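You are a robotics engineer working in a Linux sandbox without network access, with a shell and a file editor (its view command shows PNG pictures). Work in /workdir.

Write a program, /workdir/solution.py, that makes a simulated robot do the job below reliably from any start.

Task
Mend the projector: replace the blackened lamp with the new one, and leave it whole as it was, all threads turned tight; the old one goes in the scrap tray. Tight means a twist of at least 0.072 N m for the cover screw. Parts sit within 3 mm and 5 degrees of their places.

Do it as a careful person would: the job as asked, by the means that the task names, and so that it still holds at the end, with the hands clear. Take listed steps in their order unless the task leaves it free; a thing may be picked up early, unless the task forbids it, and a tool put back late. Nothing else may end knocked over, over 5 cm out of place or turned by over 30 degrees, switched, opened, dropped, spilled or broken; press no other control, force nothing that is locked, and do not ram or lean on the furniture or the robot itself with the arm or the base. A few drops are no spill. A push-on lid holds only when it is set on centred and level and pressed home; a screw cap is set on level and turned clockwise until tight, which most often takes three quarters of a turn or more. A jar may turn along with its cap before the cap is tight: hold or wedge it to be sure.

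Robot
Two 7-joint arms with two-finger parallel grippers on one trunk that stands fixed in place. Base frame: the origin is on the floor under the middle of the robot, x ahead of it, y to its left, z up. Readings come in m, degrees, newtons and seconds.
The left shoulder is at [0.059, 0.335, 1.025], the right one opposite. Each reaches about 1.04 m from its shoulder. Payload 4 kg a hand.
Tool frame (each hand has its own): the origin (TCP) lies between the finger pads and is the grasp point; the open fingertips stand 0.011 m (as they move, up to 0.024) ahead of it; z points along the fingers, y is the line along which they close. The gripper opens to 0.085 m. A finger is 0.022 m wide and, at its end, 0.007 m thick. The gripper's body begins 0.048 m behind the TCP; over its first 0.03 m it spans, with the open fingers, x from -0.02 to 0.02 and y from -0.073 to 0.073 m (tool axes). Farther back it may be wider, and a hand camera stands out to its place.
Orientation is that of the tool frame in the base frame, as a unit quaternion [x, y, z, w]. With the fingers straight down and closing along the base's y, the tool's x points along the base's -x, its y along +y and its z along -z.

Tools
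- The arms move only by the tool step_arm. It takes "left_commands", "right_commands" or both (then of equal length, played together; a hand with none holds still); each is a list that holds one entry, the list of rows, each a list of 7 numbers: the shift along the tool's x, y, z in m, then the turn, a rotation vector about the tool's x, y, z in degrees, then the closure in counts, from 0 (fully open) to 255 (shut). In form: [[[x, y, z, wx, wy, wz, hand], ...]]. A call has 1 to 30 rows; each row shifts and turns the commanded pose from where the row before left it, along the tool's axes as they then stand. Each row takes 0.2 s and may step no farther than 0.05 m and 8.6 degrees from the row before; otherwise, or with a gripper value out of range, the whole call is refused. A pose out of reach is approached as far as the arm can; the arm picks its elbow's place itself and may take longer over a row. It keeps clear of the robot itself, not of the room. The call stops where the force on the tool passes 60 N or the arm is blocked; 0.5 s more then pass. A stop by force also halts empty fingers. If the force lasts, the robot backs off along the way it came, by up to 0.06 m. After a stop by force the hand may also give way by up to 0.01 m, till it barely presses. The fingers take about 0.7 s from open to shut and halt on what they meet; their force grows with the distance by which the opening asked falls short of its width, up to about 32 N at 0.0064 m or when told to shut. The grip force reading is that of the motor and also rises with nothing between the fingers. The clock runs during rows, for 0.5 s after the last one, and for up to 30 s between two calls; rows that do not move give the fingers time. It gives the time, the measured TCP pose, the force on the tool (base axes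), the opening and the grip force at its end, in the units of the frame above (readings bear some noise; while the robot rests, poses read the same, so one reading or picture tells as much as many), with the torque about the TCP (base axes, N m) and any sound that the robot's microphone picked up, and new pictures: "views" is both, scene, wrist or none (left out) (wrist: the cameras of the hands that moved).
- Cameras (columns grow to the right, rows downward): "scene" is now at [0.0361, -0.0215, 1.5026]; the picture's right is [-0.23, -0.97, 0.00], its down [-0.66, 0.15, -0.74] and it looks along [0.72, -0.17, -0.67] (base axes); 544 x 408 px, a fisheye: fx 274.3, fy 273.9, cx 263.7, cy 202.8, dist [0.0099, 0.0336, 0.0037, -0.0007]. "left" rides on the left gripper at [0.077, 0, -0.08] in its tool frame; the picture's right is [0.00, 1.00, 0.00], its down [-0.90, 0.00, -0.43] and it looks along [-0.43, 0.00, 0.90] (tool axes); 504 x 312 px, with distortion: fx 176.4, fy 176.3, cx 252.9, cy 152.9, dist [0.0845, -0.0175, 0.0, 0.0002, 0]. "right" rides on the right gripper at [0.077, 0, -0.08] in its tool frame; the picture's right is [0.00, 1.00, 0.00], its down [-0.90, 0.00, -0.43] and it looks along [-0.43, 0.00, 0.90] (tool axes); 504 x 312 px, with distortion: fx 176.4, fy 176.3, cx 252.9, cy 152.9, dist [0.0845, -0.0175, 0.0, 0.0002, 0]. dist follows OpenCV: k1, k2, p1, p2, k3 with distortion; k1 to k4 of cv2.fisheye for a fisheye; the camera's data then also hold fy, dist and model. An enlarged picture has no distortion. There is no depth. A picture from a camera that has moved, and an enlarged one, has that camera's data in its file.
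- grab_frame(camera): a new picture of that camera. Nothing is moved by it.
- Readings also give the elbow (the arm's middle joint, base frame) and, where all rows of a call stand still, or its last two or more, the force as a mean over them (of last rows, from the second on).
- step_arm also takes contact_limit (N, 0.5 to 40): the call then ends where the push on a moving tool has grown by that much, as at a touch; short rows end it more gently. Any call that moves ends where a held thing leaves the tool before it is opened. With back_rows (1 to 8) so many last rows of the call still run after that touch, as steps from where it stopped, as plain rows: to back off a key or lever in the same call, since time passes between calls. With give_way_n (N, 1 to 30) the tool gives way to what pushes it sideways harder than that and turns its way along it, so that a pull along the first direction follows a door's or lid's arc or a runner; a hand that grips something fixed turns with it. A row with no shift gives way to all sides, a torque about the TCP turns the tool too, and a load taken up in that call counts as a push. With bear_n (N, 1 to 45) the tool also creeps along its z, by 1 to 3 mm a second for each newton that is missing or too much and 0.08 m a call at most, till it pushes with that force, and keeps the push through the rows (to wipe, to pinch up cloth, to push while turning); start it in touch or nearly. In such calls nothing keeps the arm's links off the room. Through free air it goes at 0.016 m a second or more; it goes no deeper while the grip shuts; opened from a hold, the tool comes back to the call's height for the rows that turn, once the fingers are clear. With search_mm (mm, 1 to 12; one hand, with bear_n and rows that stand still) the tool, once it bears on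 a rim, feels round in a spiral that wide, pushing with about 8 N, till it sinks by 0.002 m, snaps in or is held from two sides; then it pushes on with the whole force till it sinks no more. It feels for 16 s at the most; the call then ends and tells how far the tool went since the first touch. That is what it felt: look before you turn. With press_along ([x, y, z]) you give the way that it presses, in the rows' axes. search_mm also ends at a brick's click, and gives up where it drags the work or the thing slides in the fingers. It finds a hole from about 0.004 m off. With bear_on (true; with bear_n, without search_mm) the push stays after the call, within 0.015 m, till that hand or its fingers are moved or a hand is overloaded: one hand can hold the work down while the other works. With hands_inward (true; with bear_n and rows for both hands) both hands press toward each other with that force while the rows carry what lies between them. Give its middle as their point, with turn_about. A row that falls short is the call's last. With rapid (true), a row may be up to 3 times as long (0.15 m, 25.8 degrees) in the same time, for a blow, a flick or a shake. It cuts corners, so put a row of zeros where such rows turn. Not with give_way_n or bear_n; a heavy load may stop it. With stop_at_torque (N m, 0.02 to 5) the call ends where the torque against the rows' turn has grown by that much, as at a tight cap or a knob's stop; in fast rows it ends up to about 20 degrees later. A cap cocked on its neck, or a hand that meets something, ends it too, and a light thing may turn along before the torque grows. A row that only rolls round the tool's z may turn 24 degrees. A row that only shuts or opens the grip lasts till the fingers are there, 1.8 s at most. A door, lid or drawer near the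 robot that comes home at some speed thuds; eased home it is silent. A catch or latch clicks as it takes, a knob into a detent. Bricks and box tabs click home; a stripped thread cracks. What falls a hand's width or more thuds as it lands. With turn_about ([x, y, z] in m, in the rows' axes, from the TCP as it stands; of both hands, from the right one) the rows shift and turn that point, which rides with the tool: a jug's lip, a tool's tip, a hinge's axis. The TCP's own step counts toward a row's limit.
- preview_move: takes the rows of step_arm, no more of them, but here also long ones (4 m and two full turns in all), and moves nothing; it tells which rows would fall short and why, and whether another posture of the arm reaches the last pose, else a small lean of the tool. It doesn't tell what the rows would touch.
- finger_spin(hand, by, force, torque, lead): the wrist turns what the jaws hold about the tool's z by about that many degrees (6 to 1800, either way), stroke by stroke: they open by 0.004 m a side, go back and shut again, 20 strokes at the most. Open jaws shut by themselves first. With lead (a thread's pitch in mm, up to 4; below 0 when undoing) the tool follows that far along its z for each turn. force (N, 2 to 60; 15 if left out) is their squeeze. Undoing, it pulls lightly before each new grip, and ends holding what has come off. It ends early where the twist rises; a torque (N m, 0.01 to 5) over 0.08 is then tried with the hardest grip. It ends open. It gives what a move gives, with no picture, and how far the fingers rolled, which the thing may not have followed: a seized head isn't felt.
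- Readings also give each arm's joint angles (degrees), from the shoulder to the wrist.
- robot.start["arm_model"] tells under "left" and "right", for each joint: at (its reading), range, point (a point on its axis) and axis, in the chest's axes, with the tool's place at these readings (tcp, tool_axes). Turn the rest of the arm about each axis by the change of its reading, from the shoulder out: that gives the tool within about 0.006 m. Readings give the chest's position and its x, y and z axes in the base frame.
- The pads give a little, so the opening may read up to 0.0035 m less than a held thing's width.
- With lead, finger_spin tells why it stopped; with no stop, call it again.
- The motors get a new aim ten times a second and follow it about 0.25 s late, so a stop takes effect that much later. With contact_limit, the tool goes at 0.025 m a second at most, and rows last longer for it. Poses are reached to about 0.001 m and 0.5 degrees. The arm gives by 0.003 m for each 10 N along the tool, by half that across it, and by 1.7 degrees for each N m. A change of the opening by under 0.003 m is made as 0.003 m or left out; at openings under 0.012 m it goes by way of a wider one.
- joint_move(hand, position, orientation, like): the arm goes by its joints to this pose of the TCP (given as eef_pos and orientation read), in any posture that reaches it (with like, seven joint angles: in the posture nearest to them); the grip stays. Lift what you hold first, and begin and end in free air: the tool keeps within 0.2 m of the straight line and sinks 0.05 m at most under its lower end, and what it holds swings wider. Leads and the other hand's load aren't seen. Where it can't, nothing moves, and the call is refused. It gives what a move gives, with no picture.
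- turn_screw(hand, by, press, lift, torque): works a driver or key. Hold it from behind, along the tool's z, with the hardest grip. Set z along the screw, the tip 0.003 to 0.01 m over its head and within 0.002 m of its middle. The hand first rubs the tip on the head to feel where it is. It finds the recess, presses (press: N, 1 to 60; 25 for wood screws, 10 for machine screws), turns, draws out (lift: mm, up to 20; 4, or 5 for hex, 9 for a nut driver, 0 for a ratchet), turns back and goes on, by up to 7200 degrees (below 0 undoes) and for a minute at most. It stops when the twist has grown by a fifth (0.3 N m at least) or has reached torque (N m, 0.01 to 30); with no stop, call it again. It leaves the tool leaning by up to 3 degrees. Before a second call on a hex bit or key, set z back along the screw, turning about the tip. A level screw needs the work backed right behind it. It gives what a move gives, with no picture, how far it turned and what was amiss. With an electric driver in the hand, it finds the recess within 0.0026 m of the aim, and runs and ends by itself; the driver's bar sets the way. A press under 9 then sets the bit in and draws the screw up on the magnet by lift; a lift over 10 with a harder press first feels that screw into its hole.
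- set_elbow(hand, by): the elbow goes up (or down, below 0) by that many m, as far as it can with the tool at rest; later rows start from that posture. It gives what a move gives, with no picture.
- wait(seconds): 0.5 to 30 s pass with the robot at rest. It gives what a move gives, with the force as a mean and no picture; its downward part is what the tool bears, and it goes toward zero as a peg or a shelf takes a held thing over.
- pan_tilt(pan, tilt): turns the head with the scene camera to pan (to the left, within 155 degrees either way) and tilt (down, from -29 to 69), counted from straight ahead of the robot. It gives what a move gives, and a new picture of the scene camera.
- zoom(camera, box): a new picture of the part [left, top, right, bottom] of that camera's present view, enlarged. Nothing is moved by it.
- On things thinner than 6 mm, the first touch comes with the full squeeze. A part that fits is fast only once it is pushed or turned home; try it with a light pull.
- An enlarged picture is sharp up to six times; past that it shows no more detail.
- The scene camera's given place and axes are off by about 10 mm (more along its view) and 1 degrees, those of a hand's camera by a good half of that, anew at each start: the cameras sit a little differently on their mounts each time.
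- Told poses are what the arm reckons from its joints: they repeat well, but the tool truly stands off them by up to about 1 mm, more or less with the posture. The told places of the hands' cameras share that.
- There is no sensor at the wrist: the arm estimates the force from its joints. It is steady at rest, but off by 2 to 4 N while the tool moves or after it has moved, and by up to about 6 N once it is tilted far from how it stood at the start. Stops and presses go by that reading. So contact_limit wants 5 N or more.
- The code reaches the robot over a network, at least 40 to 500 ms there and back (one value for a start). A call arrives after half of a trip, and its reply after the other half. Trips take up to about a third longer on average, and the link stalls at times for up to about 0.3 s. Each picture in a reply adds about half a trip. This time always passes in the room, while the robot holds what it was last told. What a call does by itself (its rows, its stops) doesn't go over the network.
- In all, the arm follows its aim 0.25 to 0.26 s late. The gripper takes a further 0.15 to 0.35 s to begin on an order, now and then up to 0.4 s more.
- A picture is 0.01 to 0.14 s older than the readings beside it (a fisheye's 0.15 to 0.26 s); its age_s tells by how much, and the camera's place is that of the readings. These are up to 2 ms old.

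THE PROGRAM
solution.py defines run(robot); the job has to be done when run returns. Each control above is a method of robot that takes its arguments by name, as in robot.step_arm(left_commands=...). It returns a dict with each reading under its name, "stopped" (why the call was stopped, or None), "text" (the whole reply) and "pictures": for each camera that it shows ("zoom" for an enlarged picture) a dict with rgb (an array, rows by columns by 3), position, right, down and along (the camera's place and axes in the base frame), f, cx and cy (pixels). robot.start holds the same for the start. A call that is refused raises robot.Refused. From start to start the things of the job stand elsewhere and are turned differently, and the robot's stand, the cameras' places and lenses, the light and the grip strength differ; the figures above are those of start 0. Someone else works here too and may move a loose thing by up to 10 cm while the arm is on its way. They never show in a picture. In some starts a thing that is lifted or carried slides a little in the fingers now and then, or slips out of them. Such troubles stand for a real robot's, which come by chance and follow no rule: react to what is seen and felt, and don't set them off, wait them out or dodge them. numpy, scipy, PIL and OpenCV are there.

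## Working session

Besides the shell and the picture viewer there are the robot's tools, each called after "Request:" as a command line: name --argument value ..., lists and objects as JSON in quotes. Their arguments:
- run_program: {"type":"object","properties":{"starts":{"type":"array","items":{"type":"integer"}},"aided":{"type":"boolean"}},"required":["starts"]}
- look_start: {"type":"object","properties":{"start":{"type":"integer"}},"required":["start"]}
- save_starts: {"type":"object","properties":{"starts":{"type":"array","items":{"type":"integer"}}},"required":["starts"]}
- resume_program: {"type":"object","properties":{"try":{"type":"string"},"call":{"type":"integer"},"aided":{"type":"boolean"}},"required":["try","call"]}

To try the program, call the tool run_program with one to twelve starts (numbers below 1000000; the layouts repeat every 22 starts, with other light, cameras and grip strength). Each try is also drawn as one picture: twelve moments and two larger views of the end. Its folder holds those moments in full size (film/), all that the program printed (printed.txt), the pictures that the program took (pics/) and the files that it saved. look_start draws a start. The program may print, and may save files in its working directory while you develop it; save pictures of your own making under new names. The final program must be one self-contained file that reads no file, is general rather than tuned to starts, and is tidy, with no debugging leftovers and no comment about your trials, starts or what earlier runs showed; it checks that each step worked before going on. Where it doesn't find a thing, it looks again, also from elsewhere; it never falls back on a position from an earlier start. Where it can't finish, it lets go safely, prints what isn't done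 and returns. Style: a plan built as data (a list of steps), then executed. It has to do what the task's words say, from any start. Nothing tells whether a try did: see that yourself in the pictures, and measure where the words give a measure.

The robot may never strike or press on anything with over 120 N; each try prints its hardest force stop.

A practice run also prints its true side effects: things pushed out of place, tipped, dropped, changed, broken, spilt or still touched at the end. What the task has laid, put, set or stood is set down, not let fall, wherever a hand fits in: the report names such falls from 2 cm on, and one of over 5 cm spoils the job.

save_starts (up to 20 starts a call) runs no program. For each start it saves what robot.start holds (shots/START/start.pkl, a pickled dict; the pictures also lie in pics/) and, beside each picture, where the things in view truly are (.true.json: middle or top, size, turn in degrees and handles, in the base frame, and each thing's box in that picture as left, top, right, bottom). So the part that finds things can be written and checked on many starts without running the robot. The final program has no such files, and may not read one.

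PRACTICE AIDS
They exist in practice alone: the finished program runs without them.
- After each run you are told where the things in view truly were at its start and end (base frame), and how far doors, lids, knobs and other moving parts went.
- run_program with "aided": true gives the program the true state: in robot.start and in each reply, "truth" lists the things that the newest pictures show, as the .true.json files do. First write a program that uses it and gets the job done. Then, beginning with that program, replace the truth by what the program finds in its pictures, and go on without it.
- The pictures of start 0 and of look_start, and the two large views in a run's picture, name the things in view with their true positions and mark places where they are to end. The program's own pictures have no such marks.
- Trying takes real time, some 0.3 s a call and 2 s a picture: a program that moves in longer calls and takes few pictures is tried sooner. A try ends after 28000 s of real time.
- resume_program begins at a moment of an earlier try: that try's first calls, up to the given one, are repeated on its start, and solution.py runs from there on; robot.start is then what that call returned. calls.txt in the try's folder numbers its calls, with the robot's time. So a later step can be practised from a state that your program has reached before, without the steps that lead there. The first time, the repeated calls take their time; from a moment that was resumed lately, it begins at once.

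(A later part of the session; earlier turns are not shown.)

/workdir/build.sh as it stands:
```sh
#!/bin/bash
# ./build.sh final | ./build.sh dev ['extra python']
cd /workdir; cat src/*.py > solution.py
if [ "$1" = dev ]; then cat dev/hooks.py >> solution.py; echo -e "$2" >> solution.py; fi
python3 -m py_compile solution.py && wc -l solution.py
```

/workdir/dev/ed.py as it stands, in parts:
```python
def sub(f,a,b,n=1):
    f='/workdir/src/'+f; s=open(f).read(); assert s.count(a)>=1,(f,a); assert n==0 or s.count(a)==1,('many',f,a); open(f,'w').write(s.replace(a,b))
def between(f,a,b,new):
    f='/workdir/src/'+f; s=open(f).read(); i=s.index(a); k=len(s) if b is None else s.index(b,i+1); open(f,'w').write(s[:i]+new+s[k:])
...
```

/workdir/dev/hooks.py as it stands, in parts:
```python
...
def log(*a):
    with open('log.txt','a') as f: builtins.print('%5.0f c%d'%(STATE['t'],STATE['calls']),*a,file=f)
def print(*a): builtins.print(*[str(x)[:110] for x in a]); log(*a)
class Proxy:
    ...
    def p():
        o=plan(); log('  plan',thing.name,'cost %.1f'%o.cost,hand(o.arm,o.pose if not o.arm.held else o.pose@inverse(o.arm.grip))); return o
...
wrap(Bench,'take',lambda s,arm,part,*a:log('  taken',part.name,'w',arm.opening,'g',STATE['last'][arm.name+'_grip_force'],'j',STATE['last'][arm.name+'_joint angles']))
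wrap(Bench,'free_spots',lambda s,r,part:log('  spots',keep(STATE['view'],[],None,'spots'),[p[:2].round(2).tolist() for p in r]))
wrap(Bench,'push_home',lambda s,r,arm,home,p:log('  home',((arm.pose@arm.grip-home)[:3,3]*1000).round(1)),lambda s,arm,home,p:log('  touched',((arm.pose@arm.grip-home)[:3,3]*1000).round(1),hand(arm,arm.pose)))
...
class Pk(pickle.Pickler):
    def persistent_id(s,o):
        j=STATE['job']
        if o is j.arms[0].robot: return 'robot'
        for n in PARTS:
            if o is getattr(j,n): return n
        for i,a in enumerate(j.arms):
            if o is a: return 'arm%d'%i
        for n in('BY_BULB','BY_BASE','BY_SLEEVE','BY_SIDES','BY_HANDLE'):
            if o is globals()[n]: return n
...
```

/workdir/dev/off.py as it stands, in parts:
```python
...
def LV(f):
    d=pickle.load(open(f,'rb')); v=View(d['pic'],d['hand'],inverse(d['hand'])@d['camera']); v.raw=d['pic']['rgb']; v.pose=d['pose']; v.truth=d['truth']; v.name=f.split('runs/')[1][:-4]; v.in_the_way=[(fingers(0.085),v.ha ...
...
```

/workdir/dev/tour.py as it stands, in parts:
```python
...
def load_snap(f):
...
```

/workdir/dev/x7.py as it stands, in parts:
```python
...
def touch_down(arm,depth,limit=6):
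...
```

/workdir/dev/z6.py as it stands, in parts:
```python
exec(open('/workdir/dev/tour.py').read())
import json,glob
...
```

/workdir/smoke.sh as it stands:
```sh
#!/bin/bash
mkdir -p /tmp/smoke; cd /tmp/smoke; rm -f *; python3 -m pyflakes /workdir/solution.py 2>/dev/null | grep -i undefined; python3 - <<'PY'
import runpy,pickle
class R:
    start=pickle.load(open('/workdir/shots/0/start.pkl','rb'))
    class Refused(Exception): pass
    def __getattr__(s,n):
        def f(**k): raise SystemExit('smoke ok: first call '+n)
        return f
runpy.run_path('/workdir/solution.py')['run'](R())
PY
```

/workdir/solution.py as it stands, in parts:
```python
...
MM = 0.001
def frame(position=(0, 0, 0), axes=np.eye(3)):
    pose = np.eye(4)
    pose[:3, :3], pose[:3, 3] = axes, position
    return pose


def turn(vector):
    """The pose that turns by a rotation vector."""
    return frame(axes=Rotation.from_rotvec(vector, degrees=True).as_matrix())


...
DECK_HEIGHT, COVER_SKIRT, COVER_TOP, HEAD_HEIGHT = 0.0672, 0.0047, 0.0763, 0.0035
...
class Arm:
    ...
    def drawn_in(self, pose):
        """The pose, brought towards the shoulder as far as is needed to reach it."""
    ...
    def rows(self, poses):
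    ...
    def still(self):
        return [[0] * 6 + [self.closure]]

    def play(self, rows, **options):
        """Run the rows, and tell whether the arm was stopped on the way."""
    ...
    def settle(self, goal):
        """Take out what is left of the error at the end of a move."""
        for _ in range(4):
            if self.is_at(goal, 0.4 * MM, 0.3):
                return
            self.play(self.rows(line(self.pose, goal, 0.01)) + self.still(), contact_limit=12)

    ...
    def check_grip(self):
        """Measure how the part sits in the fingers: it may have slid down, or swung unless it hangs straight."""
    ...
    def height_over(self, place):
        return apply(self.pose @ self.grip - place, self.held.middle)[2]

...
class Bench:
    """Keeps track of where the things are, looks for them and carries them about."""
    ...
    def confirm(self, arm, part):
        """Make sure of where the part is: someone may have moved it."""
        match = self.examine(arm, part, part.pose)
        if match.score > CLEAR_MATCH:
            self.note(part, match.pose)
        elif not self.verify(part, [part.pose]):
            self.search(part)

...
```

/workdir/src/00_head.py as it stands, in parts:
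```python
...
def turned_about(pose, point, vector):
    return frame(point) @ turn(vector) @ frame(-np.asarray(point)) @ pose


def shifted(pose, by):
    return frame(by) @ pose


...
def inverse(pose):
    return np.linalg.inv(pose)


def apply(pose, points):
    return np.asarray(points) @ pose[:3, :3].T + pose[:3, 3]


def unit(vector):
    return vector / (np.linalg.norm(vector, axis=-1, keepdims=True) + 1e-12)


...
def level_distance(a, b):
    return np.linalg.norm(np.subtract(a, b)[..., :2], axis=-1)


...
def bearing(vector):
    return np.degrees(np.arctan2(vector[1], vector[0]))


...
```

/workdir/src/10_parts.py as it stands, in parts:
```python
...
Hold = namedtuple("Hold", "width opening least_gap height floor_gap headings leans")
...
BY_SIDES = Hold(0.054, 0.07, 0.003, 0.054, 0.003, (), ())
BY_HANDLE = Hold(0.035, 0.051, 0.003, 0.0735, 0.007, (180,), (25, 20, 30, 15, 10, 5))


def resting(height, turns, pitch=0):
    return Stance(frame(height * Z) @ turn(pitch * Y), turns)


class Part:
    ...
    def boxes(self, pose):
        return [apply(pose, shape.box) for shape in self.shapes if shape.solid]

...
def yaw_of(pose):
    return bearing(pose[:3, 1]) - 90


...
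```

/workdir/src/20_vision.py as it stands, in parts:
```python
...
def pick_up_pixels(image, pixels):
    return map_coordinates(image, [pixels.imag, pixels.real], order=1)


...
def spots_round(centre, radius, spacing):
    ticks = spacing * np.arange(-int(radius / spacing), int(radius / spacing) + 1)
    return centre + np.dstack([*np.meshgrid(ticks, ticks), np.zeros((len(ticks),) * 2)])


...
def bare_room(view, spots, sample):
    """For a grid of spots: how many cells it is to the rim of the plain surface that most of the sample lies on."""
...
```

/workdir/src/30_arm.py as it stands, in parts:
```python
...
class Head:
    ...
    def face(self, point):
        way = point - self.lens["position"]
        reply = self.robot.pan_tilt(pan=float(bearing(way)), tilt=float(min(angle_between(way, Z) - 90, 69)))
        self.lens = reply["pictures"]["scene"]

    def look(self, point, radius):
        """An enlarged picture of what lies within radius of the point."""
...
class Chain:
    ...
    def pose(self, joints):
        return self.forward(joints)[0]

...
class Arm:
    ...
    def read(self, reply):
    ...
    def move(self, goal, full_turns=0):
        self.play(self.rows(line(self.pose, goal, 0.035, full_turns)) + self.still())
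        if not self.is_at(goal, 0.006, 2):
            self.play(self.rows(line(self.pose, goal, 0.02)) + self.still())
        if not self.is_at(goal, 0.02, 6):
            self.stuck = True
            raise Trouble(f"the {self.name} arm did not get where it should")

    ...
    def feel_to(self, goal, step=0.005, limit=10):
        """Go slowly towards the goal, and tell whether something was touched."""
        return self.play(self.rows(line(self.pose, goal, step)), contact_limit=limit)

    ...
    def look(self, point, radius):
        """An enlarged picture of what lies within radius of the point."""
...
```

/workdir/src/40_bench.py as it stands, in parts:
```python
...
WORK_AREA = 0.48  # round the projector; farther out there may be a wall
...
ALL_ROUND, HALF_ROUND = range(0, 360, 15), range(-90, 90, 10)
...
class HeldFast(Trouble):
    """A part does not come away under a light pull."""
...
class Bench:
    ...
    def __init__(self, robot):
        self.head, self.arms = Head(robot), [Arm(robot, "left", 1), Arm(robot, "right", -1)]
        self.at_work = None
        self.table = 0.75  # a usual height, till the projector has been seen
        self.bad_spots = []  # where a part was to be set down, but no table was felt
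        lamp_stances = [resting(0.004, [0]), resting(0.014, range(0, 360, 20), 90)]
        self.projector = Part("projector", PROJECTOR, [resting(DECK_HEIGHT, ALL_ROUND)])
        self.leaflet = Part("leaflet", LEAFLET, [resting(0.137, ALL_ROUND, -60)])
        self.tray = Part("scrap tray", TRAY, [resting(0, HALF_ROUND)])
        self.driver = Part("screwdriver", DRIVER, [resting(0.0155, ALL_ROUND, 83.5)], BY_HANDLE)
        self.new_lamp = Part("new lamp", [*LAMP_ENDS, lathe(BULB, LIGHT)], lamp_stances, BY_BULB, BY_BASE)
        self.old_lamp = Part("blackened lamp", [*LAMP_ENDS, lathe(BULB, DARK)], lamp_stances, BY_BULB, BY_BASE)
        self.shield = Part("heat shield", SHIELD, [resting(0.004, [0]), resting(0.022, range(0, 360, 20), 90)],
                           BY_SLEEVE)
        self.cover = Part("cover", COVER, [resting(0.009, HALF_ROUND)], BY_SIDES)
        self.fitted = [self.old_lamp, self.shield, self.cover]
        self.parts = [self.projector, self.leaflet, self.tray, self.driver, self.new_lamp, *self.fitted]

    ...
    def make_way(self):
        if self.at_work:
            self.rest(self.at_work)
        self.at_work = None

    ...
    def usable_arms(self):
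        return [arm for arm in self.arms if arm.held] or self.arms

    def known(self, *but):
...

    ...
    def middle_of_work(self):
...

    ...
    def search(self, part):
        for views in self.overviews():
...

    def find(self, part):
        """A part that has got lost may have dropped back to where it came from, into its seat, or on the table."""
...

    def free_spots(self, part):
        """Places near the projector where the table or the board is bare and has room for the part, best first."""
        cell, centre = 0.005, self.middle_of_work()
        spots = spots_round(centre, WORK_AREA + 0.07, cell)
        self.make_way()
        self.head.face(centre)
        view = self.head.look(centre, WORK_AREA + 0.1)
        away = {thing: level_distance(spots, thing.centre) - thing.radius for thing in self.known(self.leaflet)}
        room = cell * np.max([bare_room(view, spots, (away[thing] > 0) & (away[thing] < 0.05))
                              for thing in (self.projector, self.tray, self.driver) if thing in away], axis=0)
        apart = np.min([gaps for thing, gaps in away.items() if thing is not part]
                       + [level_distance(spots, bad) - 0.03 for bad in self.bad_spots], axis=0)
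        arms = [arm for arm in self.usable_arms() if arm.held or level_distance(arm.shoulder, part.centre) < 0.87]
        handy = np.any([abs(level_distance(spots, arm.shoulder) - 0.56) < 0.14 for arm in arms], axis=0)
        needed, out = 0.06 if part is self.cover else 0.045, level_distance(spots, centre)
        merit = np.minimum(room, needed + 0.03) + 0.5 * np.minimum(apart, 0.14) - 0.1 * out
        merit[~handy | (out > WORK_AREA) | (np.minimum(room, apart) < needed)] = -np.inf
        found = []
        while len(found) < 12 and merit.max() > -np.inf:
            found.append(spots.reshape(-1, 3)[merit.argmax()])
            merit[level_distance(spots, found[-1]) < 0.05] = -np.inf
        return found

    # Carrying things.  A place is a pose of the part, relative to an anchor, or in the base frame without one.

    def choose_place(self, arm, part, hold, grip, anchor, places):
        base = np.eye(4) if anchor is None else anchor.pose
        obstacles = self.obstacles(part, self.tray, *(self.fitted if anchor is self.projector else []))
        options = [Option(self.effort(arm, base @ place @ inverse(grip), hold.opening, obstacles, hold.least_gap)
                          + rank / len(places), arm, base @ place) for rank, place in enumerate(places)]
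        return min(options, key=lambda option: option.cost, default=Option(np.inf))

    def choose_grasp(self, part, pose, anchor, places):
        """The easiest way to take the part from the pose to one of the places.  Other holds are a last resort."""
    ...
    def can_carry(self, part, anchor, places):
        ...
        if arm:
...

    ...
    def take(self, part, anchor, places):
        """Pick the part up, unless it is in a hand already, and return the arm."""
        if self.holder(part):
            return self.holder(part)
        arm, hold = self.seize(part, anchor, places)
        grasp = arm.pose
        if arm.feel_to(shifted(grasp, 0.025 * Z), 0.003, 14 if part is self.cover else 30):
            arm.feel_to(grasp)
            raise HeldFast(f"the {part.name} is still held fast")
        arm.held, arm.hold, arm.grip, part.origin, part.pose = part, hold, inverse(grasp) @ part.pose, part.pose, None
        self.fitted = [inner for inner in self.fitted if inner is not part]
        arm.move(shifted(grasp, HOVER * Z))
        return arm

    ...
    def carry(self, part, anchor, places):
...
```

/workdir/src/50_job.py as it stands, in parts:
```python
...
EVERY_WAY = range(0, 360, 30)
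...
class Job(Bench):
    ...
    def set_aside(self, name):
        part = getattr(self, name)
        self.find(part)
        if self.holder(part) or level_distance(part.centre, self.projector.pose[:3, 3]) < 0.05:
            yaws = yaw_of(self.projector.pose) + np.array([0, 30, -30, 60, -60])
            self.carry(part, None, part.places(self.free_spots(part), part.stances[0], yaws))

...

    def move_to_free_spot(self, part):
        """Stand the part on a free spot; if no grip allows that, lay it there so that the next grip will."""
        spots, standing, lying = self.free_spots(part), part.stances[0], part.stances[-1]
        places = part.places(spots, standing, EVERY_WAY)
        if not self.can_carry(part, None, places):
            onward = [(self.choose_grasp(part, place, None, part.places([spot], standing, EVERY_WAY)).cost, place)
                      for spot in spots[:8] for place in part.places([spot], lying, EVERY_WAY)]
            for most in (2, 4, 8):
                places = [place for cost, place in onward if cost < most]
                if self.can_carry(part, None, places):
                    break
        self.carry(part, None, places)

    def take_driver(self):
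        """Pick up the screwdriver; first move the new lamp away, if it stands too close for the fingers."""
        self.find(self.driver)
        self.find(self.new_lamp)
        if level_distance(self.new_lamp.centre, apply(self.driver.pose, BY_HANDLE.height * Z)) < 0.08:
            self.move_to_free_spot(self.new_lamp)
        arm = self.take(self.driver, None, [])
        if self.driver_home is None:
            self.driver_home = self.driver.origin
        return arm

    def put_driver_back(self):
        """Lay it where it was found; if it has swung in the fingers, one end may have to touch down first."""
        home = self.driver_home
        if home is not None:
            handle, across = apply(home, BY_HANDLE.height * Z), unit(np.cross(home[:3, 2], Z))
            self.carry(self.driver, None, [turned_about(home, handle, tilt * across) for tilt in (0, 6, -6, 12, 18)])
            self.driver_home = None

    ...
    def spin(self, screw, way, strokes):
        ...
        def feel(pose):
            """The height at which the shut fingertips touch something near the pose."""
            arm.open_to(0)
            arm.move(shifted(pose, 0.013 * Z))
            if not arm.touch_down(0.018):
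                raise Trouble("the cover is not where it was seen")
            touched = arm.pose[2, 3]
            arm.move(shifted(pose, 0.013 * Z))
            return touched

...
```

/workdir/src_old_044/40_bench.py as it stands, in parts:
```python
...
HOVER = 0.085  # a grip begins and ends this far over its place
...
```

```bash
cd /workdir && cp -r src src_old_048 && cat dev/ed.py && cat > /tmp/e1.py <<'E'
import sys; sys.path.insert(0,'/workdir/dev'); from ed import *
between(B,'    def free_spots(self, part):','    # Carrying things.','''    def free_places(self, part, stance, yaws):
        """Poses of the part near the projector where the table or the board is bare all under it, best first."""
        def has_room(place):
            cells = (np.vstack(part.boxes(place)) + apply(place, part.middle) - 2 * spots[0, 0]) / (2 * cell)
            return pick_up_pixels(room, cells[:, 0] + 1j * cells[:, 1]).min() > part.radius / 2

        cell, centre, found = 0.005, self.middle_of_work(), []
        spots = spots_round(centre, WORK_AREA + 0.07, cell)
        self.make_way()
        self.head.face(centre)
        view = self.head.look(centre, WORK_AREA + 0.1)
        away = {thing: level_distance(spots, thing.centre) - thing.radius for thing in self.known(self.leaflet)}
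        room = cell * np.max([bare_room(view, spots, (away[thing] > 0) & (away[thing] < 0.05))
                              for thing in (self.projector, self.tray, self.driver) if thing in away], axis=0)
        apart = np.min([gaps for thing, gaps in away.items() if thing is not part]
                       + [level_distance(spots, bad) - 0.03 for bad in self.bad_spots], axis=0)
        out = level_distance(spots, centre)
        merit = np.minimum(room, 0.08) + 0.5 * np.minimum(apart, 0.14) - 0.1 * out
        for arm in self.usable_arms():
            left = (out < WORK_AREA) & (np.minimum(room, apart) > 0.04)
            left &= abs(level_distance(spots, arm.shoulder) - 0.56) < 0.14
            for _ in range(8):
                if left.any():
                    found.append((merit[left].max(), spots[left][merit[left].argmax()]))
                    left &= level_distance(spots, found[-1][1]) > 0.04
        found.sort(key=lambda pair: -pair[0])
        return list(filter(has_room, part.places([spot for _, spot in found], stance, yaws)))

''')
sub(J,'''            self.carry(part, None, part.places(self.free_spots(part), part.stances[0], yaws))''','''            self.carry(part, None, self.free_places(part, part.stances[0], yaws))''')
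between(J,'    def move_to_free_spot(self, part):','    def take_driver','''    def move_to_free_spot(self, part):
        """Stand the part on a free spot; if no grip allows that, lay it there so that the next grip will."""
        def upright(place):
            return part.places([[*apply(place, part.middle)[:2], self.table]], part.stances[0], EVERY_WAY)

        places = self.free_places(part, part.stances[0], EVERY_WAY)
        if self.can_carry(part, None, places):
            self.carry(part, None, places)
        else:
            self.lay_on_the_way(part, upright)

    def lay_on_the_way(self, part, goals):
        """Lay the part on a free place from which a new grip can take it on; goals gives the poses to go on to."""
        onward = [(self.choose_grasp(part, place, None, goals(place)).cost, place)
                  for place in self.free_places(part, part.stances[-1], EVERY_WAY)]
        for most in (2, 4, 8, 16):
            places = [place for cost, place in onward if cost < most]
            if self.can_carry(part, None, places):
                break
        self.carry(part, None, places)

''')
sub(J,'''            self.carry(self.driver, None, [turned_about(home, handle, tilt * across) for tilt in (0, 6, -6, 12, 18)])
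''','''            places = [turned_about(home, handle, tilt * across) for tilt in (0, 6, -6, 12, 18)]
            self.find(self.driver)
            if not self.can_carry(self.driver, None, places):
                self.lay_on_the_way(self.driver, lambda place: places)
            self.carry(self.driver, None, places)
''')
sub(J,'arm.touch_down(0.018)','arm.touch_down(0.025)')
sub(P,'''BY_HANDLE = Hold(0.035, 0.051, 0.003, 0.0735, 0.007, (180,), (25, 20, 30, 15, 10, 5))
''','''BY_HANDLE = Hold(0.035, 0.051, 0.003, 0.0735, 0.007, (180,), (25, 20, 30, 15, 10, 5))
BY_HANDLE_ANYHOW = BY_HANDLE._replace(headings=(180, 0), leans=(0, 10, 20, 30, 40))
''')
sub(B,'''[resting(0.0155, ALL_ROUND, 83.5)], BY_HANDLE)''','''[resting(0.0155, ALL_ROUND, 83.5)], BY_HANDLE, BY_HANDLE_ANYHOW)''')
between(B,'''        grasp = arm.pose
        if arm.feel_to(shifted(grasp, 0.025 * Z)''','''        arm.move(shifted(grasp, HOVER * Z))
        return arm''','''        grasp, fitted = arm.pose, self.fitted
        arm.held, arm.hold, arm.grip, part.origin, part.pose = part, hold, inverse(grasp) @ part.pose, part.pose, None
        self.fitted = [inner for inner in fitted if inner is not part]
        if arm.feel_to(shifted(grasp, 0.025 * Z), 0.003, 14 if part is self.cover else 30):
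            arm.held, part.pose, self.fitted = None, part.origin, fitted
            arm.feel_to(grasp)
            raise HeldFast(f"the {part.name} is still held fast")
''')
E
python3 /tmp/e1.py; sed -i "s/wrap(Bench,'free_spots',lambda s,r,part:log('  spots',keep(STATE\['view'\],\[\],None,'spots'),\[p\[:2\].round(2).tolist() for p in r\]))/wrap(Bench,'free_places',lambda s,r,part,*a:log('  spots',keep(STATE['view'],[],None,'spots'),len(r),list(dict.fromkeys(tuple(apply(p,part.middle)[:2].round(2).tolist()) for p in r))))/; s/'BY_SIDES','BY_HANDLE')/'BY_SIDES','BY_HANDLE','BY_HANDLE_ANYHOW')/" dev/hooks.py; grep -n "free_spots" src/* dev/hooks.py; sed -n '/def take(self/,/def put/p' src/40_bench.py; cat dev/off.py
```

```text
def sub(f,a,b,n=1):
    f='/workdir/src/'+f; s=open(f).read(); assert s.count(a)>=1,(f,a); assert n==0 or s.count(a)==1,('many',f,a); open(f,'w').write(s.replace(a,b))
def between(f,a,b,new):
    f='/workdir/src/'+f; s=open(f).read(); i=s.index(a); k=len(s) if b is None else s.index(b,i+1); open(f,'w').write(s[:i]+new+s[k:])
H,P,V,A,B,J,L='00_head.py 10_parts.py 20_vision.py 30_arm.py 40_bench.py 50_job.py 60_plan.py'.split()
    def take(self, part, anchor, places):
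        """Pick the part up, unless it is in a hand already, and return the arm."""
        if self.holder(part):
            return self.holder(part)
        arm, hold = self.seize(part, anchor, places)
        grasp, fitted = arm.pose, self.fitted
        arm.held, arm.hold, arm.grip, part.origin, part.pose = part, hold, inverse(grasp) @ part.pose, part.pose, None
        self.fitted = [inner for inner in fitted if inner is not part]
        if arm.feel_to(shifted(grasp, 0.025 * Z), 0.003, 14 if part is self.cover else 30):
            arm.held, part.pose, self.fitted = None, part.origin, fitted
            arm.feel_to(grasp)
            raise HeldFast(f"the {part.name} is still held fast")
        arm.move(shifted(grasp, HOVER * Z))
        return arm

    def put(self, arm, anchor, places):
import sys,glob,pickle,time
for f in sorted(glob.glob('/workdir/src/[0123]*.py')): exec(compile(open(f).read(),f,'exec'))
from PIL import Image
np.set_printoptions(precision=4,suppress=True,linewidth=160)
def LV(f):
    d=pickle.load(open(f,'rb')); v=View(d['pic'],d['hand'],inverse(d['hand'])@d['camera']); v.raw=d['pic']['rgb']; v.pose=d['pose']; v.truth=d['truth']; v.name=f.split('runs/')[1][:-4]; v.in_the_way=[(fingers(0.085),v.hand)]; return v
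def draw(v,shapes,pose,k=1):
    im=cv2.resize(v.raw,None,fx=k,fy=k,interpolation=cv2.INTER_CUBIC)
    for t,_,px,n in outline(v,shapes,pose,5):
        for u in px:
            if abs(u)<3000: cv2.circle(im,(int(round((u.real+.5)*k-.5)),int(round((u.imag+.5)*k-.5))),0 if k==1 else 1,(0,255,0),-1)
    return im
def crop(v,im,pose,mid,r,k):
    c=(v.project(apply(pose,mid))+.5)*k; r=int(r); im=cv2.copyMakeBorder(im,r,r,r,r,cv2.BORDER_CONSTANT); return im[int(c.imag):int(c.imag)+2*r,int(c.real):int(c.real)+2*r]
def mont(ims,n,name='m'):
    h=max(i.shape[0] for i in ims); w=max(i.shape[1] for i in ims); M=np.zeros((h*((len(ims)+n-1)//n),w*n,3),np.uint8)
    for i,im in enumerate(ims): M[h*(i//n):h*(i//n)+im.shape[0],w*(i%n):w*(i%n)+im.shape[1]]=im
    Image.fromarray(M).save(f'/workdir/pics/{name}.png')
def true_lamp(v,name='lamp'):
    t=v.truth.get(name)
    if not t: return None
    t=t[0]
    if t['tilt']<10: return frame(np.array(t['centre'])-.0285*Z)
def tune(make,g,views,poses,slack,steps=(.6,.3,.15)):
    g=np.array(g,float)
    def sc(g,poses):
        t=0
        for v,P in zip(views,poses):
            for tint,_,px,n in outline(v,make(g),P,2):
                ok=v.shows(px,2); s=agreement(pick_up_pixels(v.slope(tint,1.2),px),n,tint)[ok]; t+=np.sqrt(np.maximum(s,0)).mean()*ok.sum()**.5 if ok.any() else 0
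        return t
    for st in steps:
        poses=[fit([v],make(g),P,slack).pose for v,P in zip(views,poses)]; b=sc(g,poses)
        for _ in range(3):
          for i in range(len(g)):
            for d in(st,-st):
                h=g.copy(); h[i]+=d; s=sc(h,poses)
                if s>b: b,g=s,h; break
    return g,poses
```

```bash
cd /workdir && cat > dev/z8.py <<'E'
exec(open('/workdir/dev/tour.py').read())
import re
for d in sorted(glob.glob('/workdir/runs/047_start*')):
    L=open(d+'/log.txt').read()
    for step,name in ((7,'cover'),(8,'shield')):
        m=re.search(r'c(\d+) STEP %d .*?spots (v\d+)'%step,L,re.S)
        if not m: continue
        job=load_snap(d+'/snap_%02d_c%s.pkl'%(step,m[1])); v=LV(d+'/'+m[2]+'_spots.pkl'); v.in_the_way=[]
        job.make_way=lambda:None; job.head.face=lambda c:None; job.head.look=lambda *a:v
        part=getattr(job,name); t=time.time()
        pl=job.free_places(part,part.stances[0],yaw_of(job.projector.pose)+np.array([0,30,-30,60,-60]))
        g=job.choose_grasp(part,part.pose,None,pl)
        s=''
        if g.cost<np.inf:
            o=job.choose_place(g.arm,part,g.hold,inverse(g.pose)@part.pose,None,pl); s='%s %.1f %s yaw %.0f'%(g.arm.name,g.cost,o.pose[:2,3].round(2),yaw_of(o.pose)-yaw_of(job.projector.pose))
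        print(d[-8:],name,len(pl),s,'%.1fs'%(time.time()-t),[tuple(x) for x in dict.fromkeys(tuple(p[:2,3].round(2).tolist()) for p in pl)][:16] if '20' in d[-3:] else '')
for f in ('047_start2/snap_trouble_c265.pkl',)+tuple(x.split('runs/')[1] for x in sorted(glob.glob('/workdir/runs/047_start19/snap_trouble*'))):
    job=load_snap('/workdir/runs/'+f)
    if job.driver.pose is None: continue
    home=job.driver_home; handle, across = apply(home, BY_HANDLE.height * Z), unit(np.cross(home[:3, 2], Z))
    places = [turned_about(home, handle, tilt * across) for tilt in (0, 6, -6, 12, 18)]
    g=job.choose_grasp(job.driver,job.driver.pose,None,places); print(f,job.driver.pose[:3,3],bearing(job.driver.pose[:3,2]),g.cost,g.arm and g.arm.name)
E
python3 dev/z8.py; grep -A14 "c189 TROUBLE" runs/047_start19/log.txt | cut -c1-200
```

```text
7_start0 cover 56 left 1.4 [0.57 0.46] yaw 0 0.3s 
7_start0 shield 75 left 1.5 [0.57 0.25] yaw 0 0.6s 
7_start1 cover 40 left 0.9 [0.25 0.79] yaw 0 0.3s 
7_start1 shield 40 left 1.4 [0.65 0.7 ] yaw 60 0.7s 
_start12 cover 42 left 0.7 [0.57 0.46] yaw 0 0.3s 
_start12 shield 55 left 0.9 [0.56 0.22] yaw 0 0.8s 
_start13 cover 51 left 1.6 [0.57 0.35] yaw 0 0.3s 
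_start13 shield 80 left 1.5 [0.57 0.31] yaw 0 0.5s 
_start18 cover 46 left 0.7 [0.57 0.59] yaw 0 0.3s 
_start18 shield 70 left 0.8 [0.56 0.47] yaw 0 0.6s 
_start20 cover 43 right 2.6 [0.55 0.09] yaw 0 0.3s [(0.76, 0.38), (0.58, 0.37), (0.72, 0.39), (0.62, 0.38), (0.68, 0.39), (0.64, 0.42), (0.58, 0.41), (0.75, 0.42), (0.55, 0.09), (0.55, 0.13), (0.6, -0.37)]
_start21 cover 41 left 1.4 [0.57 0.59] yaw 0 0.3s 
_start21 shield 60 left 1.5 [0.56 0.28] yaw 0 0.5s 
7_start3 cover 53 left 1.2 [0.63 0.49] yaw 0 0.3s 
7_start3 shield 70 right 1.0 [ 0.68 -0.32] yaw 0 0.7s 
7_start5 cover 50 right 1.8 [ 0.66 -0.31] yaw 0 0.3s 
7_start5 shield 55 right 1.8 [ 0.6  -0.44] yaw 0 0.7s 
7_start8 cover 41 left 0.7 [0.57 0.49] yaw 0 0.3s 
7_start8 shield 50 left 0.8 [0.55 0.37] yaw 0 0.7s 
047_start2/snap_trouble_c265.pkl [ 0.7009 -0.1763  0.7567] 69.91816132922261 10.48155558779778 right
047_start19/snap_trouble_c208.pkl [0.8587 0.3178 0.7471] -118.7726582107785 15.578115696280928 left
047_start19/snap_trouble_c210.pkl [0.8587 0.3178 0.7471] -118.7726582107785 15.578115696280928 left
  366 c189 TROUBLE the screwdriver slipped out of the fingers ['drive_screws', 'drive', 'turn_joints', 'joint_move', 'read']
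  369 c191 STEP 4 break the cover screws loose real 543
  382 c196   examine left screwdriver v036 score 0.09 [0.7849 0.006  0.7547] d 0.29 err [  -4.1 -271.9    6.9] yaw -1.1/61.0 tilt 83.5/0
  382 c197   examine left screwdriver v037 score 0.09 [ 0.8284 -0.0366  0.7548] d 0.32 err [  17.3 -273.7    6.9] yaw 58.0/61.0 tilt 83.5/0
  390 c204   sightings screwdriver 3.9s v038 [(0.94, [0.825, 0.274, 0.76]), (0.69, [0.806, 0.239, 0.76]), (0.62, [0.766, -0.17, 0.76])] no truth
  402 c207   examine left screwdriver v039 score 0.83 [0.8577 0.319  0.75  ] d 0.28 err [-0.9  0.7  2.2] yaw -118.7/61.0 tilt 83.5/0
  402 c208   examine left screwdriver v040 score 0.82 [0.8587 0.3178 0.7471] d 0.28 err [ 0.1 -0.4 -0.7] yaw -118.8/61.0 tilt 83.5/0
  402 c208 TROUBLE no hand can take the screwdriver to its place ['drive_screws', 'put_driver_back', 'carry', 'take', 'seize', 'ap', 'approach', 'p', 'plan', 'cheapest']
  407 c210 STEP 4 break the cover screws loose real 574
  407 c210 TROUBLE no hand can take the screwdriver to its place ['drive_screws', 'put_driver_back', 'carry', 'take', 'seize', 'ap', 'approach', 'p', 'plan', 'cheapest']
  407 c210 STEP 4 break the cover screws loose real 574
  407 c210 TROUBLE no hand can take the screwdriver to its place ['drive_screws', 'put_driver_back', 'carry', 'take', 'seize', 'ap', 'approach', 'p', 'plan', 'cheapest']
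  407 c210 Could not break the cover screws loose: no hand can take the screwdriver to its place.
  407 c210 Could not put away what is held: no hand can take the screwdriver to its place.
  411 c211 Not done: break the cover screws loose; undo the first screw; undo the second screw; take the cover off; take the heat shield off; put the blackened lamp in the scrap tray; fit the new lamp
```

```bash
cd /workdir && cat > dev/x8.py <<'E'
_ph=Bench.push_home
def tstate(arm):
    arm.look(apply(arm.pose@arm.grip,COVER_TOP*Z),0.06); T=STATE['truth']
    g=lambda n:[(t['centre'],t['yaw'],t['tilt']) for t in T.get(n,[])]
    return dict(p=g('projector'),c=g('lamp cover'),s=g('cover screw'),h=g('heat shield'))
def ph(s,arm,seat,pressing):
    if arm.held is s.cover:
        rng=np.random.default_rng(1); arm.play(arm.still()*2,**pressing); last=tstate(arm); log('TD first',last)
        hand=lambda pl,h:shifted(pl@inverse(arm.grip),h*Z)
        need=False
        for k in range(48):
            if any(t[2]>15 for t in last['s']): log('TD POPPED'); break
            arm.feel_to(shifted(arm.pose,0.016*Z),0.003,14)
            if need or k%12==11:
                arm.move(hand(seat,HOVER)); up=hand(seat,HOVER+0.05)
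                arm.move(arm.drawn_in(shifted(up,-0.084*unit(up[:3,0]*[1,1,0])))); s.confirm(arm,s.projector); seat=s.projector.pose
                arm.move(hand(seat,HOVER)); arm.check_grip(); arm.move(hand(seat,HOVER)); arm.feel_to(hand(seat,0.022))
            up=tstate(arm)
            if any(t[2]>15 for t in up['s']): log('TD POPPED AT LIFT',up); break
            off=rng.normal(0,[.4,.4,.3]); pl=seat@frame([off[0]*MM,off[1]*MM,0])@turn(off[2]*Z)
            st='ABCD'[k%4]
            if st=='A': arm.settle(hand(pl,0.012)); t=arm.touch_down(0.024)
            if st=='B': arm.settle(hand(pl,0.009)); t=arm.play(arm.rows([hand(pl,-0.0005)])+arm.still())
            if st=='C': arm.settle(hand(pl,0.012)); t=arm.feel_to(hand(pl,-0.001),0.005,6)
            if st=='D': arm.settle(hand(pl,0.008)); t=arm.feel_to(hand(pl,-0.002),0.0004,6)
            h=arm.height_over(seat); F=STATE['last'][arm.name+'_contact_force']; now=tstate(arm)
            need=now['p']!=up['p'] or h>0.002
            log('TD',st,off.round(1),t,'h %.1f'%(h*1000),'F',F,'KICK' if now['p']!=up['p'] else '',now,'was',up)
            last=now
        arm.feel_to(shifted(arm.pose,0.016*Z),0.003,14); arm.settle(hand(seat,0.012)); arm.touch_down(0.024)
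    return _ph(s,arm,seat,pressing)
Bench.push_home=ph
E
./build.sh dev && cat dev/x8.py >> solution.py && ./smoke.sh
```

```text
1874 solution.py
smoke ok: first call step_arm
```

Request:
run_program --starts '[4,6,7,9,10,11,14,15,16,17,20,0]' --aided true

```text
start 4: the program ran to its end; ended at 1216 s after 692 calls; force stops 0; side effects: pj screw1 on the floor; picture: runs/049_start4/film.png
truly, at the start (base frame, m): projector middle [0.641, 0.046, 0.81], turned -86.0 degrees; lamp middle [0.822, -0.138, 0.776], turned -8.0 degrees; lamp cover middle [0.645, -0.013, 0.843], turned -86.0 degrees; scrap tray top [0.769, 0.275, 0.744], turned -98.0 degrees; stubby screwdriver middle [0.723, -0.2, 0.764], turned -84.0 degrees
truly, at the end (base frame, m): projector middle [0.64, 0.045, 0.81], turned -86.0 degrees; lamp cover middle [0.644, -0.015, 0.843], turned -86.0 degrees; blackened lamp middle [0.771, 0.275, 0.772], turned -55.0 degrees; scrap tray top [0.769, 0.275, 0.744], turned -98.0 degrees; projector board middle [0.725, -0.261, 0.75], turned -84.0 degrees; stubby screwdriver middle [0.724, -0.198, 0.764], turned -84.0 degrees; scrap tray middle [0.769, 0.275, 0.752], turned -98.0 degrees
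Could not run the first screw in: the slots of the screw cannot be made out.
Not done: run the first screw in; run the second screw in; tighten the cover screws.

start 6: the program ran to its end; ended at 1611 s after 1021 calls; force stops 0; side effects: pj screw0 on the floor; picture: runs/049_start6/film.png
truly, at the start (base frame, m): projector middle [0.696, 0.137, 0.81], turned -116.0 degrees; lamp middle [0.73, -0.056, 0.776], turned 50.0 degrees; lamp cover middle [0.67, 0.084, 0.843], turned -116.0 degrees; scrap tray top [0.724, 0.367, 0.744], turned -107.0 degrees; stubby screwdriver middle [0.682, -0.105, 0.764], turned -87.0 degrees; projector board middle [0.68, -0.166, 0.75], turned -87.0 degrees
truly, at the end (base frame, m): projector middle [0.696, 0.137, 0.81], turned -116.0 degrees; lamp middle [0.67, 0.084, 0.835], turned 54.0 degrees; heat shield middle [0.67, 0.084, 0.84], turned 130.0 degrees; lamp cover middle [0.611, 0.474, 0.767], turned -72.0 degrees; blackened lamp middle [0.724, 0.368, 0.772], turned 72.0 degrees; scrap tray top [0.725, 0.367, 0.744], turned -107.0 degrees; scrap tray middle [0.725, 0.367, 0.752], turned -107.0 degrees; projector board middle [0.68, -0.166, 0.75], turned -87.0 degrees
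Could not put the cover back: found no cover.
Not done: put the cover back; run the first screw in; run the second screw in; tighten the cover screws.

start 7: the program ran to its end; ended at 2062 s after 1106 calls; force stops 0; side effects: pj screw1 on the floor; picture: runs/049_start7/film.png
truly, at the start (base frame, m): projector middle [0.618, 0.043, 0.81], turned -69.0 degrees; lamp middle [0.799, -0.164, 0.776], turned 41.0 degrees; lamp cover middle [0.64, -0.013, 0.843], turned -69.0 degrees; scrap tray top [0.684, 0.3, 0.744], turned -85.0 degrees; stubby screwdriver middle [0.684, -0.193, 0.764], turned -86.0 degrees
truly, at the end (base frame, m): projector middle [0.618, 0.043, 0.81], turned -69.0 degrees; lamp middle [0.639, -0.012, 0.835], turned -12.0 degrees; lamp cover middle [0.639, -0.014, 0.843], turned -69.0 degrees; cover screw middle [0.669, -0.048, 0.881], turned 59.0 degrees; blackened lamp middle [0.684, 0.299, 0.772], turned -82.0 degrees; scrap tray top [0.684, 0.3, 0.744], turned -85.0 degrees; scrap tray middle [0.684, 0.3, 0.752], turned -85.0 degrees; projector board middle [0.683, -0.253, 0.75], turned -86.0 degrees; stubby screwdriver middle [0.685, -0.192, 0.764], turned -87.0 degrees
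Could not run the first screw in: the slots of the screw cannot be made out.
Not done: run the first screw in; run the second screw in; tighten the cover screws.

start 9: the program ran to its end; ended at 1305 s after 765 calls; force stops 0; side effects: pj screw1 on the floor; picture: runs/049_start9/film.png
truly, at the start (base frame, m): projector middle [0.6, 0.134, 0.81], turned -107.0 degrees; lamp middle [0.808, -0.055, 0.768], turned 116.0 degrees; lamp cover middle [0.583, 0.077, 0.843], turned -107.0 degrees; cover screw middle [0.587, 0.038, 0.882], turned -107.0 degrees; cover screw middle [0.579, 0.116, 0.882], turned -107.0 degrees; scrap tray top [0.689, 0.415, 0.744], turned -80.0 degrees; stubby screwdriver middle [0.67, -0.095, 0.764], turned -90.0 degrees; projector board middle [0.665, -0.155, 0.75], turned -90.0 degrees; scrap tray middle [0.689, 0.415, 0.752], turned -80.0 degrees
truly, at the end (base frame, m): projector middle [0.601, 0.133, 0.81], turned -107.0 degrees; lamp middle [0.584, 0.076, 0.835], turned 176.0 degrees; lamp cover middle [0.583, 0.077, 0.843], turned -107.0 degrees; cover screw middle [0.587, 0.037, 0.882], turned 116.0 degrees; cover screw middle [-0.187, 0.746, 0.004], turned -136.0 degrees; blackened lamp middle [0.689, 0.414, 0.772], turned -80.0 degrees; scrap tray top [0.689, 0.415, 0.744], turned -80.0 degrees; scrap tray middle [0.689, 0.415, 0.752], turned -80.0 degrees; projector board middle [0.665, -0.155, 0.75], turned -90.0 degrees
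Could not run the second screw in: the slots of the screw cannot be made out.
Not done: run the second screw in; tighten the cover screws.

start 10: the program ran to its end; ended at 1130 s after 642 calls; force stops 0; side effects: none; picture: runs/049_start10/film.png
truly, at the start (base frame, m): projector middle [0.523, 0.428, 0.81], turned -45.0 degrees; lamp middle [0.841, 0.478, 0.752], turned 145.0 degrees; lamp cover middle [0.565, 0.386, 0.843], turned -45.0 degrees; cover screw middle [0.601, 0.371, 0.882], turned -45.0 degrees; cover screw middle [0.529, 0.401, 0.882], turned -45.0 degrees; scrap tray top [0.48, 0.657, 0.744], turned -41.0 degrees; scrap tray middle [0.48, 0.657, 0.752], turned -41.0 degrees
truly, at the end (base frame, m): projector middle [0.685, 0.748, 0.81], turned 3.0 degrees; lamp middle [0.744, 0.752, 0.835], turned 154.0 degrees; lamp cover middle [0.474, 0.841, 0.781], turned 0.0 degrees; cover screw middle [0.509, 0.855, 0.82], turned 125.0 degrees; cover screw middle [0.437, 0.826, 0.82], turned 90.0 degrees; blackened lamp middle [0.48, 0.657, 0.772], turned -41.0 degrees; scrap tray top [0.48, 0.657, 0.744], turned -41.0 degrees; scrap tray middle [0.48, 0.657, 0.752], turned -41.0 degrees; stubby screwdriver middle [0.76, 0.325, 0.764], turned -36.0 degrees
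Could not put the cover back: the left arm did not get where it should.
Not done: put the cover back; run the first screw in; run the second screw in; tighten the cover screws.

start 11: the program ran to its end; ended at 1403 s after 793 calls; force stops 0; side effects: none; picture: runs/049_start11/film.png
truly, at the start (base frame, m): projector middle [0.678, 0.087, 0.81], turned -100.0 degrees; lamp middle [0.764, -0.151, 0.776], turned 42.0 degrees; lamp cover middle [0.668, 0.029, 0.843], turned -100.0 degrees; cover screw middle [0.677, -0.009, 0.882], turned -100.0 degrees; cover screw middle [0.659, 0.067, 0.882], turned -100.0 degrees; scrap tray top [0.688, 0.319, 0.744], turned -112.0 degrees; scrap tray middle [0.688, 0.319, 0.752], turned -112.0 degrees
truly, at the end (base frame, m): projector middle [0.678, 0.087, 0.81], turned -100.0 degrees; lamp middle [0.668, 0.029, 0.835], turned 90.0 degrees; lamp cover middle [0.668, 0.029, 0.843], turned -100.0 degrees; cover screw middle [0.677, -0.009, 0.882], turned -10.0 degrees; cover screw middle [0.644, 0.025, 0.887], turned 165.0 degrees; blackened lamp middle [0.688, 0.319, 0.772], turned 68.0 degrees; scrap tray top [0.688, 0.319, 0.744], turned -112.0 degrees; scrap tray middle [0.688, 0.319, 0.752], turned -112.0 degrees; projector board middle [0.67, -0.204, 0.75], turned -92.0 degrees; stubby screwdriver middle [0.68, -0.143, 0.765], turned -94.0 degrees
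Could not run the second screw in: the slots of the screw cannot be made out.
Not done: run the second screw in; tighten the cover screws.

start 14: the program ran to its end; ended at 2622 s after 1303 calls; force stops 0; side effects: none; picture: runs/049_start14/film.png
truly, at the start (base frame, m): projector middle [0.637, 0.033, 0.81], turned -89.0 degrees; lamp middle [0.808, -0.183, 0.776], turned -91.0 degrees; lamp cover middle [0.638, -0.027, 0.843], turned -89.0 degrees; scrap tray top [0.748, 0.272, 0.744], turned -94.0 degrees; stubby screwdriver middle [0.728, -0.212, 0.764], turned -91.0 degrees
truly, at the end (base frame, m): projector middle [0.636, 0.032, 0.81], turned -89.0 degrees; lamp middle [0.637, -0.027, 0.835], turned -166.0 degrees; lamp cover middle [0.637, -0.028, 0.843], turned -90.0 degrees; cover screw middle [0.652, -0.062, 0.887], turned 179.0 degrees; cover screw middle [0.626, 0.0, 0.881], turned -105.0 degrees; blackened lamp middle [0.749, 0.271, 0.772], turned -63.0 degrees; scrap tray top [0.748, 0.272, 0.744], turned -94.0 degrees; projector board middle [0.722, -0.272, 0.75], turned -91.0 degrees; scrap tray middle [0.748, 0.272, 0.752], turned -94.0 degrees; stubby screwdriver middle [0.728, -0.209, 0.764], turned -91.0 degrees
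Could not run the first screw in: the screw does not go down.
Not done: run the first screw in; run the second screw in; tighten the cover screws.

start 15: the program ran to its end; ended at 1247 s after 687 calls; force stops 0; side effects: none; picture: runs/049_start15/film.png
truly, at the start (base frame, m): projector middle [0.566, 0.073, 0.81], turned -92.0 degrees; lamp middle [0.778, -0.141, 0.776], turned 48.0 degrees; lamp cover middle [0.564, 0.014, 0.843], turned -92.0 degrees; cover screw middle [0.579, -0.023, 0.882], turned -92.0 degrees; cover screw middle [0.55, 0.05, 0.882], turned -92.0 degrees; scrap tray top [0.722, 0.26, 0.744], turned -107.0 degrees; stubby screwdriver middle [0.668, -0.162, 0.764], turned -87.0 degrees; projector board middle [0.665, -0.222, 0.75], turned -87.0 degrees; scrap tray middle [0.722, 0.26, 0.752], turned -107.0 degrees
truly, at the end (base frame, m): projector middle [0.566, 0.072, 0.81], turned -91.0 degrees; lamp middle [0.564, 0.013, 0.835], turned -32.0 degrees; lamp cover middle [0.565, 0.012, 0.843], turned -92.0 degrees; cover screw middle [0.563, 0.019, 0.887], turned -94.0 degrees; cover screw middle [0.55, 0.049, 0.885], turned 74.0 degrees; blackened lamp middle [0.723, 0.261, 0.772], turned 74.0 degrees; scrap tray top [0.722, 0.26, 0.744], turned -107.0 degrees; projector board middle [0.666, -0.222, 0.75], turned -87.0 degrees; scrap tray middle [0.722, 0.26, 0.752], turned -107.0 degrees; stubby screwdriver middle [0.668, -0.162, 0.764], turned -87.0 degrees
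Could not run the first screw in: the slots of the screw cannot be made out.
Not done: run the first screw in; run the second screw in; tighten the cover screws.

start 16: the program ran to its end; ended at 1082 s after 659 calls; force stops 0; side effects: none; picture: runs/049_start16/film.png
truly, at the start (base frame, m): projector middle [0.552, 0.443, 0.81], turned -31.0 degrees; lamp middle [0.675, 0.317, 0.776], turned -106.0 degrees; lamp cover middle [0.603, 0.412, 0.843], turned -31.0 degrees; cover screw middle [0.642, 0.407, 0.882], turned -31.0 degrees; cover screw middle [0.564, 0.418, 0.882], turned -31.0 degrees; scrap tray top [0.431, 0.69, 0.744], turned -32.0 degrees; scrap tray middle [0.431, 0.69, 0.752], turned -32.0 degrees
truly, at the end (base frame, m): projector middle [0.552, 0.443, 0.81], turned -31.0 degrees; lamp middle [0.603, 0.413, 0.835], turned -127.0 degrees; lamp cover middle [0.604, 0.413, 0.843], turned -31.0 degrees; cover screw middle [0.661, 0.435, 0.806], turned 24.0 degrees; cover screw middle [0.528, 0.43, 0.871], turned 76.0 degrees; blackened lamp middle [0.431, 0.69, 0.772], turned -33.0 degrees; scrap tray top [0.431, 0.69, 0.744], turned -32.0 degrees; stubby screwdriver middle [0.769, 0.336, 0.765], turned -48.0 degrees; scrap tray middle [0.431, 0.69, 0.752], turned -32.0 degrees
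Could not run the first screw in: the slots of the screw cannot be made out.
Not done: run the first screw in; run the second screw in; tighten the cover screws.

start 17: the program ran to its end; ended at 2502 s after 1431 calls; force stops 0; side effects: none; picture: runs/049_start17/film.png
truly, at the start (base frame, m): projector middle [0.67, 0.034, 0.81], turned -113.0 degrees; lamp middle [0.728, -0.159, 0.776], turned 39.0 degrees; lamp cover middle [0.647, -0.021, 0.843], turned -113.0 degrees; cover screw middle [0.646, -0.06, 0.882], turned -113.0 degrees; cover screw middle [0.647, 0.018, 0.882], turned -113.0 degrees; scrap tray top [0.675, 0.271, 0.744], turned -102.0 degrees; scrap tray middle [0.675, 0.271, 0.752], turned -102.0 degrees
truly, at the end (base frame, m): projector middle [0.671, 0.032, 0.81], turned -113.0 degrees; lamp cover middle [0.647, -0.023, 0.844], turned 67.0 degrees; cover screw middle [0.649, 0.015, 0.884], turned -92.0 degrees; cover screw middle [0.647, -0.062, 0.883], turned -59.0 degrees; blackened lamp middle [0.675, 0.27, 0.772], turned -146.0 degrees; scrap tray top [0.675, 0.271, 0.744], turned -102.0 degrees; scrap tray middle [0.675, 0.271, 0.752], turned -102.0 degrees; projector board middle [0.678, -0.265, 0.75], turned -87.0 degrees; stubby screwdriver middle [0.68, -0.205, 0.764], turned -86.0 degrees
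Could not run the second screw in: the slots of the screw cannot be made out.
Not done: run the second screw in; tighten the cover screws.

start 20: the program ran to its end; ended at 1444 s after 733 calls; force stops 0; side effects: none; picture: runs/049_start20/film.png
truly, at the start (base frame, m): projector middle [0.693, -0.06, 0.81], turned -78.0 degrees; lamp middle [0.837, -0.314, 0.753], turned -97.0 degrees; lamp cover middle [0.705, -0.118, 0.843], turned -78.0 degrees; cover screw middle [0.683, -0.086, 0.882], turned -78.0 degrees; scrap tray top [0.676, 0.17, 0.744], turned -100.0 degrees; stubby screwdriver middle [0.672, -0.315, 0.764], turned -95.0 degrees; projector board middle [0.661, -0.374, 0.75], turned -95.0 degrees; scrap tray middle [0.676, 0.17, 0.752], turned -100.0 degrees
truly, at the end (base frame, m): projector middle [0.694, -0.06, 0.81], turned -79.0 degrees; lamp middle [0.706, -0.118, 0.835], turned -160.0 degrees; lamp cover middle [0.706, -0.118, 0.843], turned -78.0 degrees; cover screw middle [0.732, -0.126, 0.889], turned 174.0 degrees; blackened lamp middle [0.676, 0.17, 0.772], turned -11.0 degrees; scrap tray top [0.676, 0.17, 0.744], turned -100.0 degrees; projector board middle [0.661, -0.374, 0.75], turned -95.0 degrees; stubby screwdriver middle [0.672, -0.315, 0.764], turned -96.0 degrees; scrap tray middle [0.676, 0.17, 0.752], turned -100.0 degrees
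Could not run the first screw in: the slots of the screw cannot be made out.
Not done: run the first screw in; run the second screw in; tighten the cover screws.

start 0: the program ran to its end; ended at 1341 s after 727 calls; force stops 0; side effects: none; picture: runs/049_start0/film.png
truly, at the start (base frame, m): projector middle [0.638, 0.055, 0.81], turned -82.0 degrees; lamp middle [0.787, -0.163, 0.776], turned 168.0 degrees; lamp cover middle [0.646, -0.004, 0.843], turned -82.0 degrees; cover screw middle [0.666, -0.038, 0.882], turned -82.0 degrees; cover screw middle [0.626, 0.03, 0.882], turned -82.0 degrees; scrap tray top [0.707, 0.282, 0.744], turned -72.0 degrees; scrap tray middle [0.707, 0.282, 0.752], turned -72.0 degrees; stubby screwdriver middle [0.673, -0.19, 0.764], turned -84.0 degrees; projector board middle [0.675, -0.25, 0.75], turned -84.0 degrees
truly, at the end (base frame, m): projector middle [0.638, 0.055, 0.81], turned -82.0 degrees; lamp middle [0.646, -0.004, 0.835], turned 116.0 degrees; lamp cover middle [0.645, -0.004, 0.843], turned -82.0 degrees; cover screw middle [0.665, -0.038, 0.882], turned 28.0 degrees; cover screw middle [0.626, 0.017, 0.887], turned -165.0 degrees; blackened lamp middle [0.708, 0.282, 0.772], turned -72.0 degrees; scrap tray top [0.707, 0.282, 0.744], turned -72.0 degrees; projector board middle [0.675, -0.25, 0.75], turned -84.0 degrees; scrap tray middle [0.707, 0.282, 0.752], turned -72.0 degrees; stubby screwdriver middle [0.673, -0.19, 0.764], turned -84.0 degrees
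Could not run the second screw in: the slots of the screw cannot be made out.
Not done: run the second screw in; tighten the cover screws.
```

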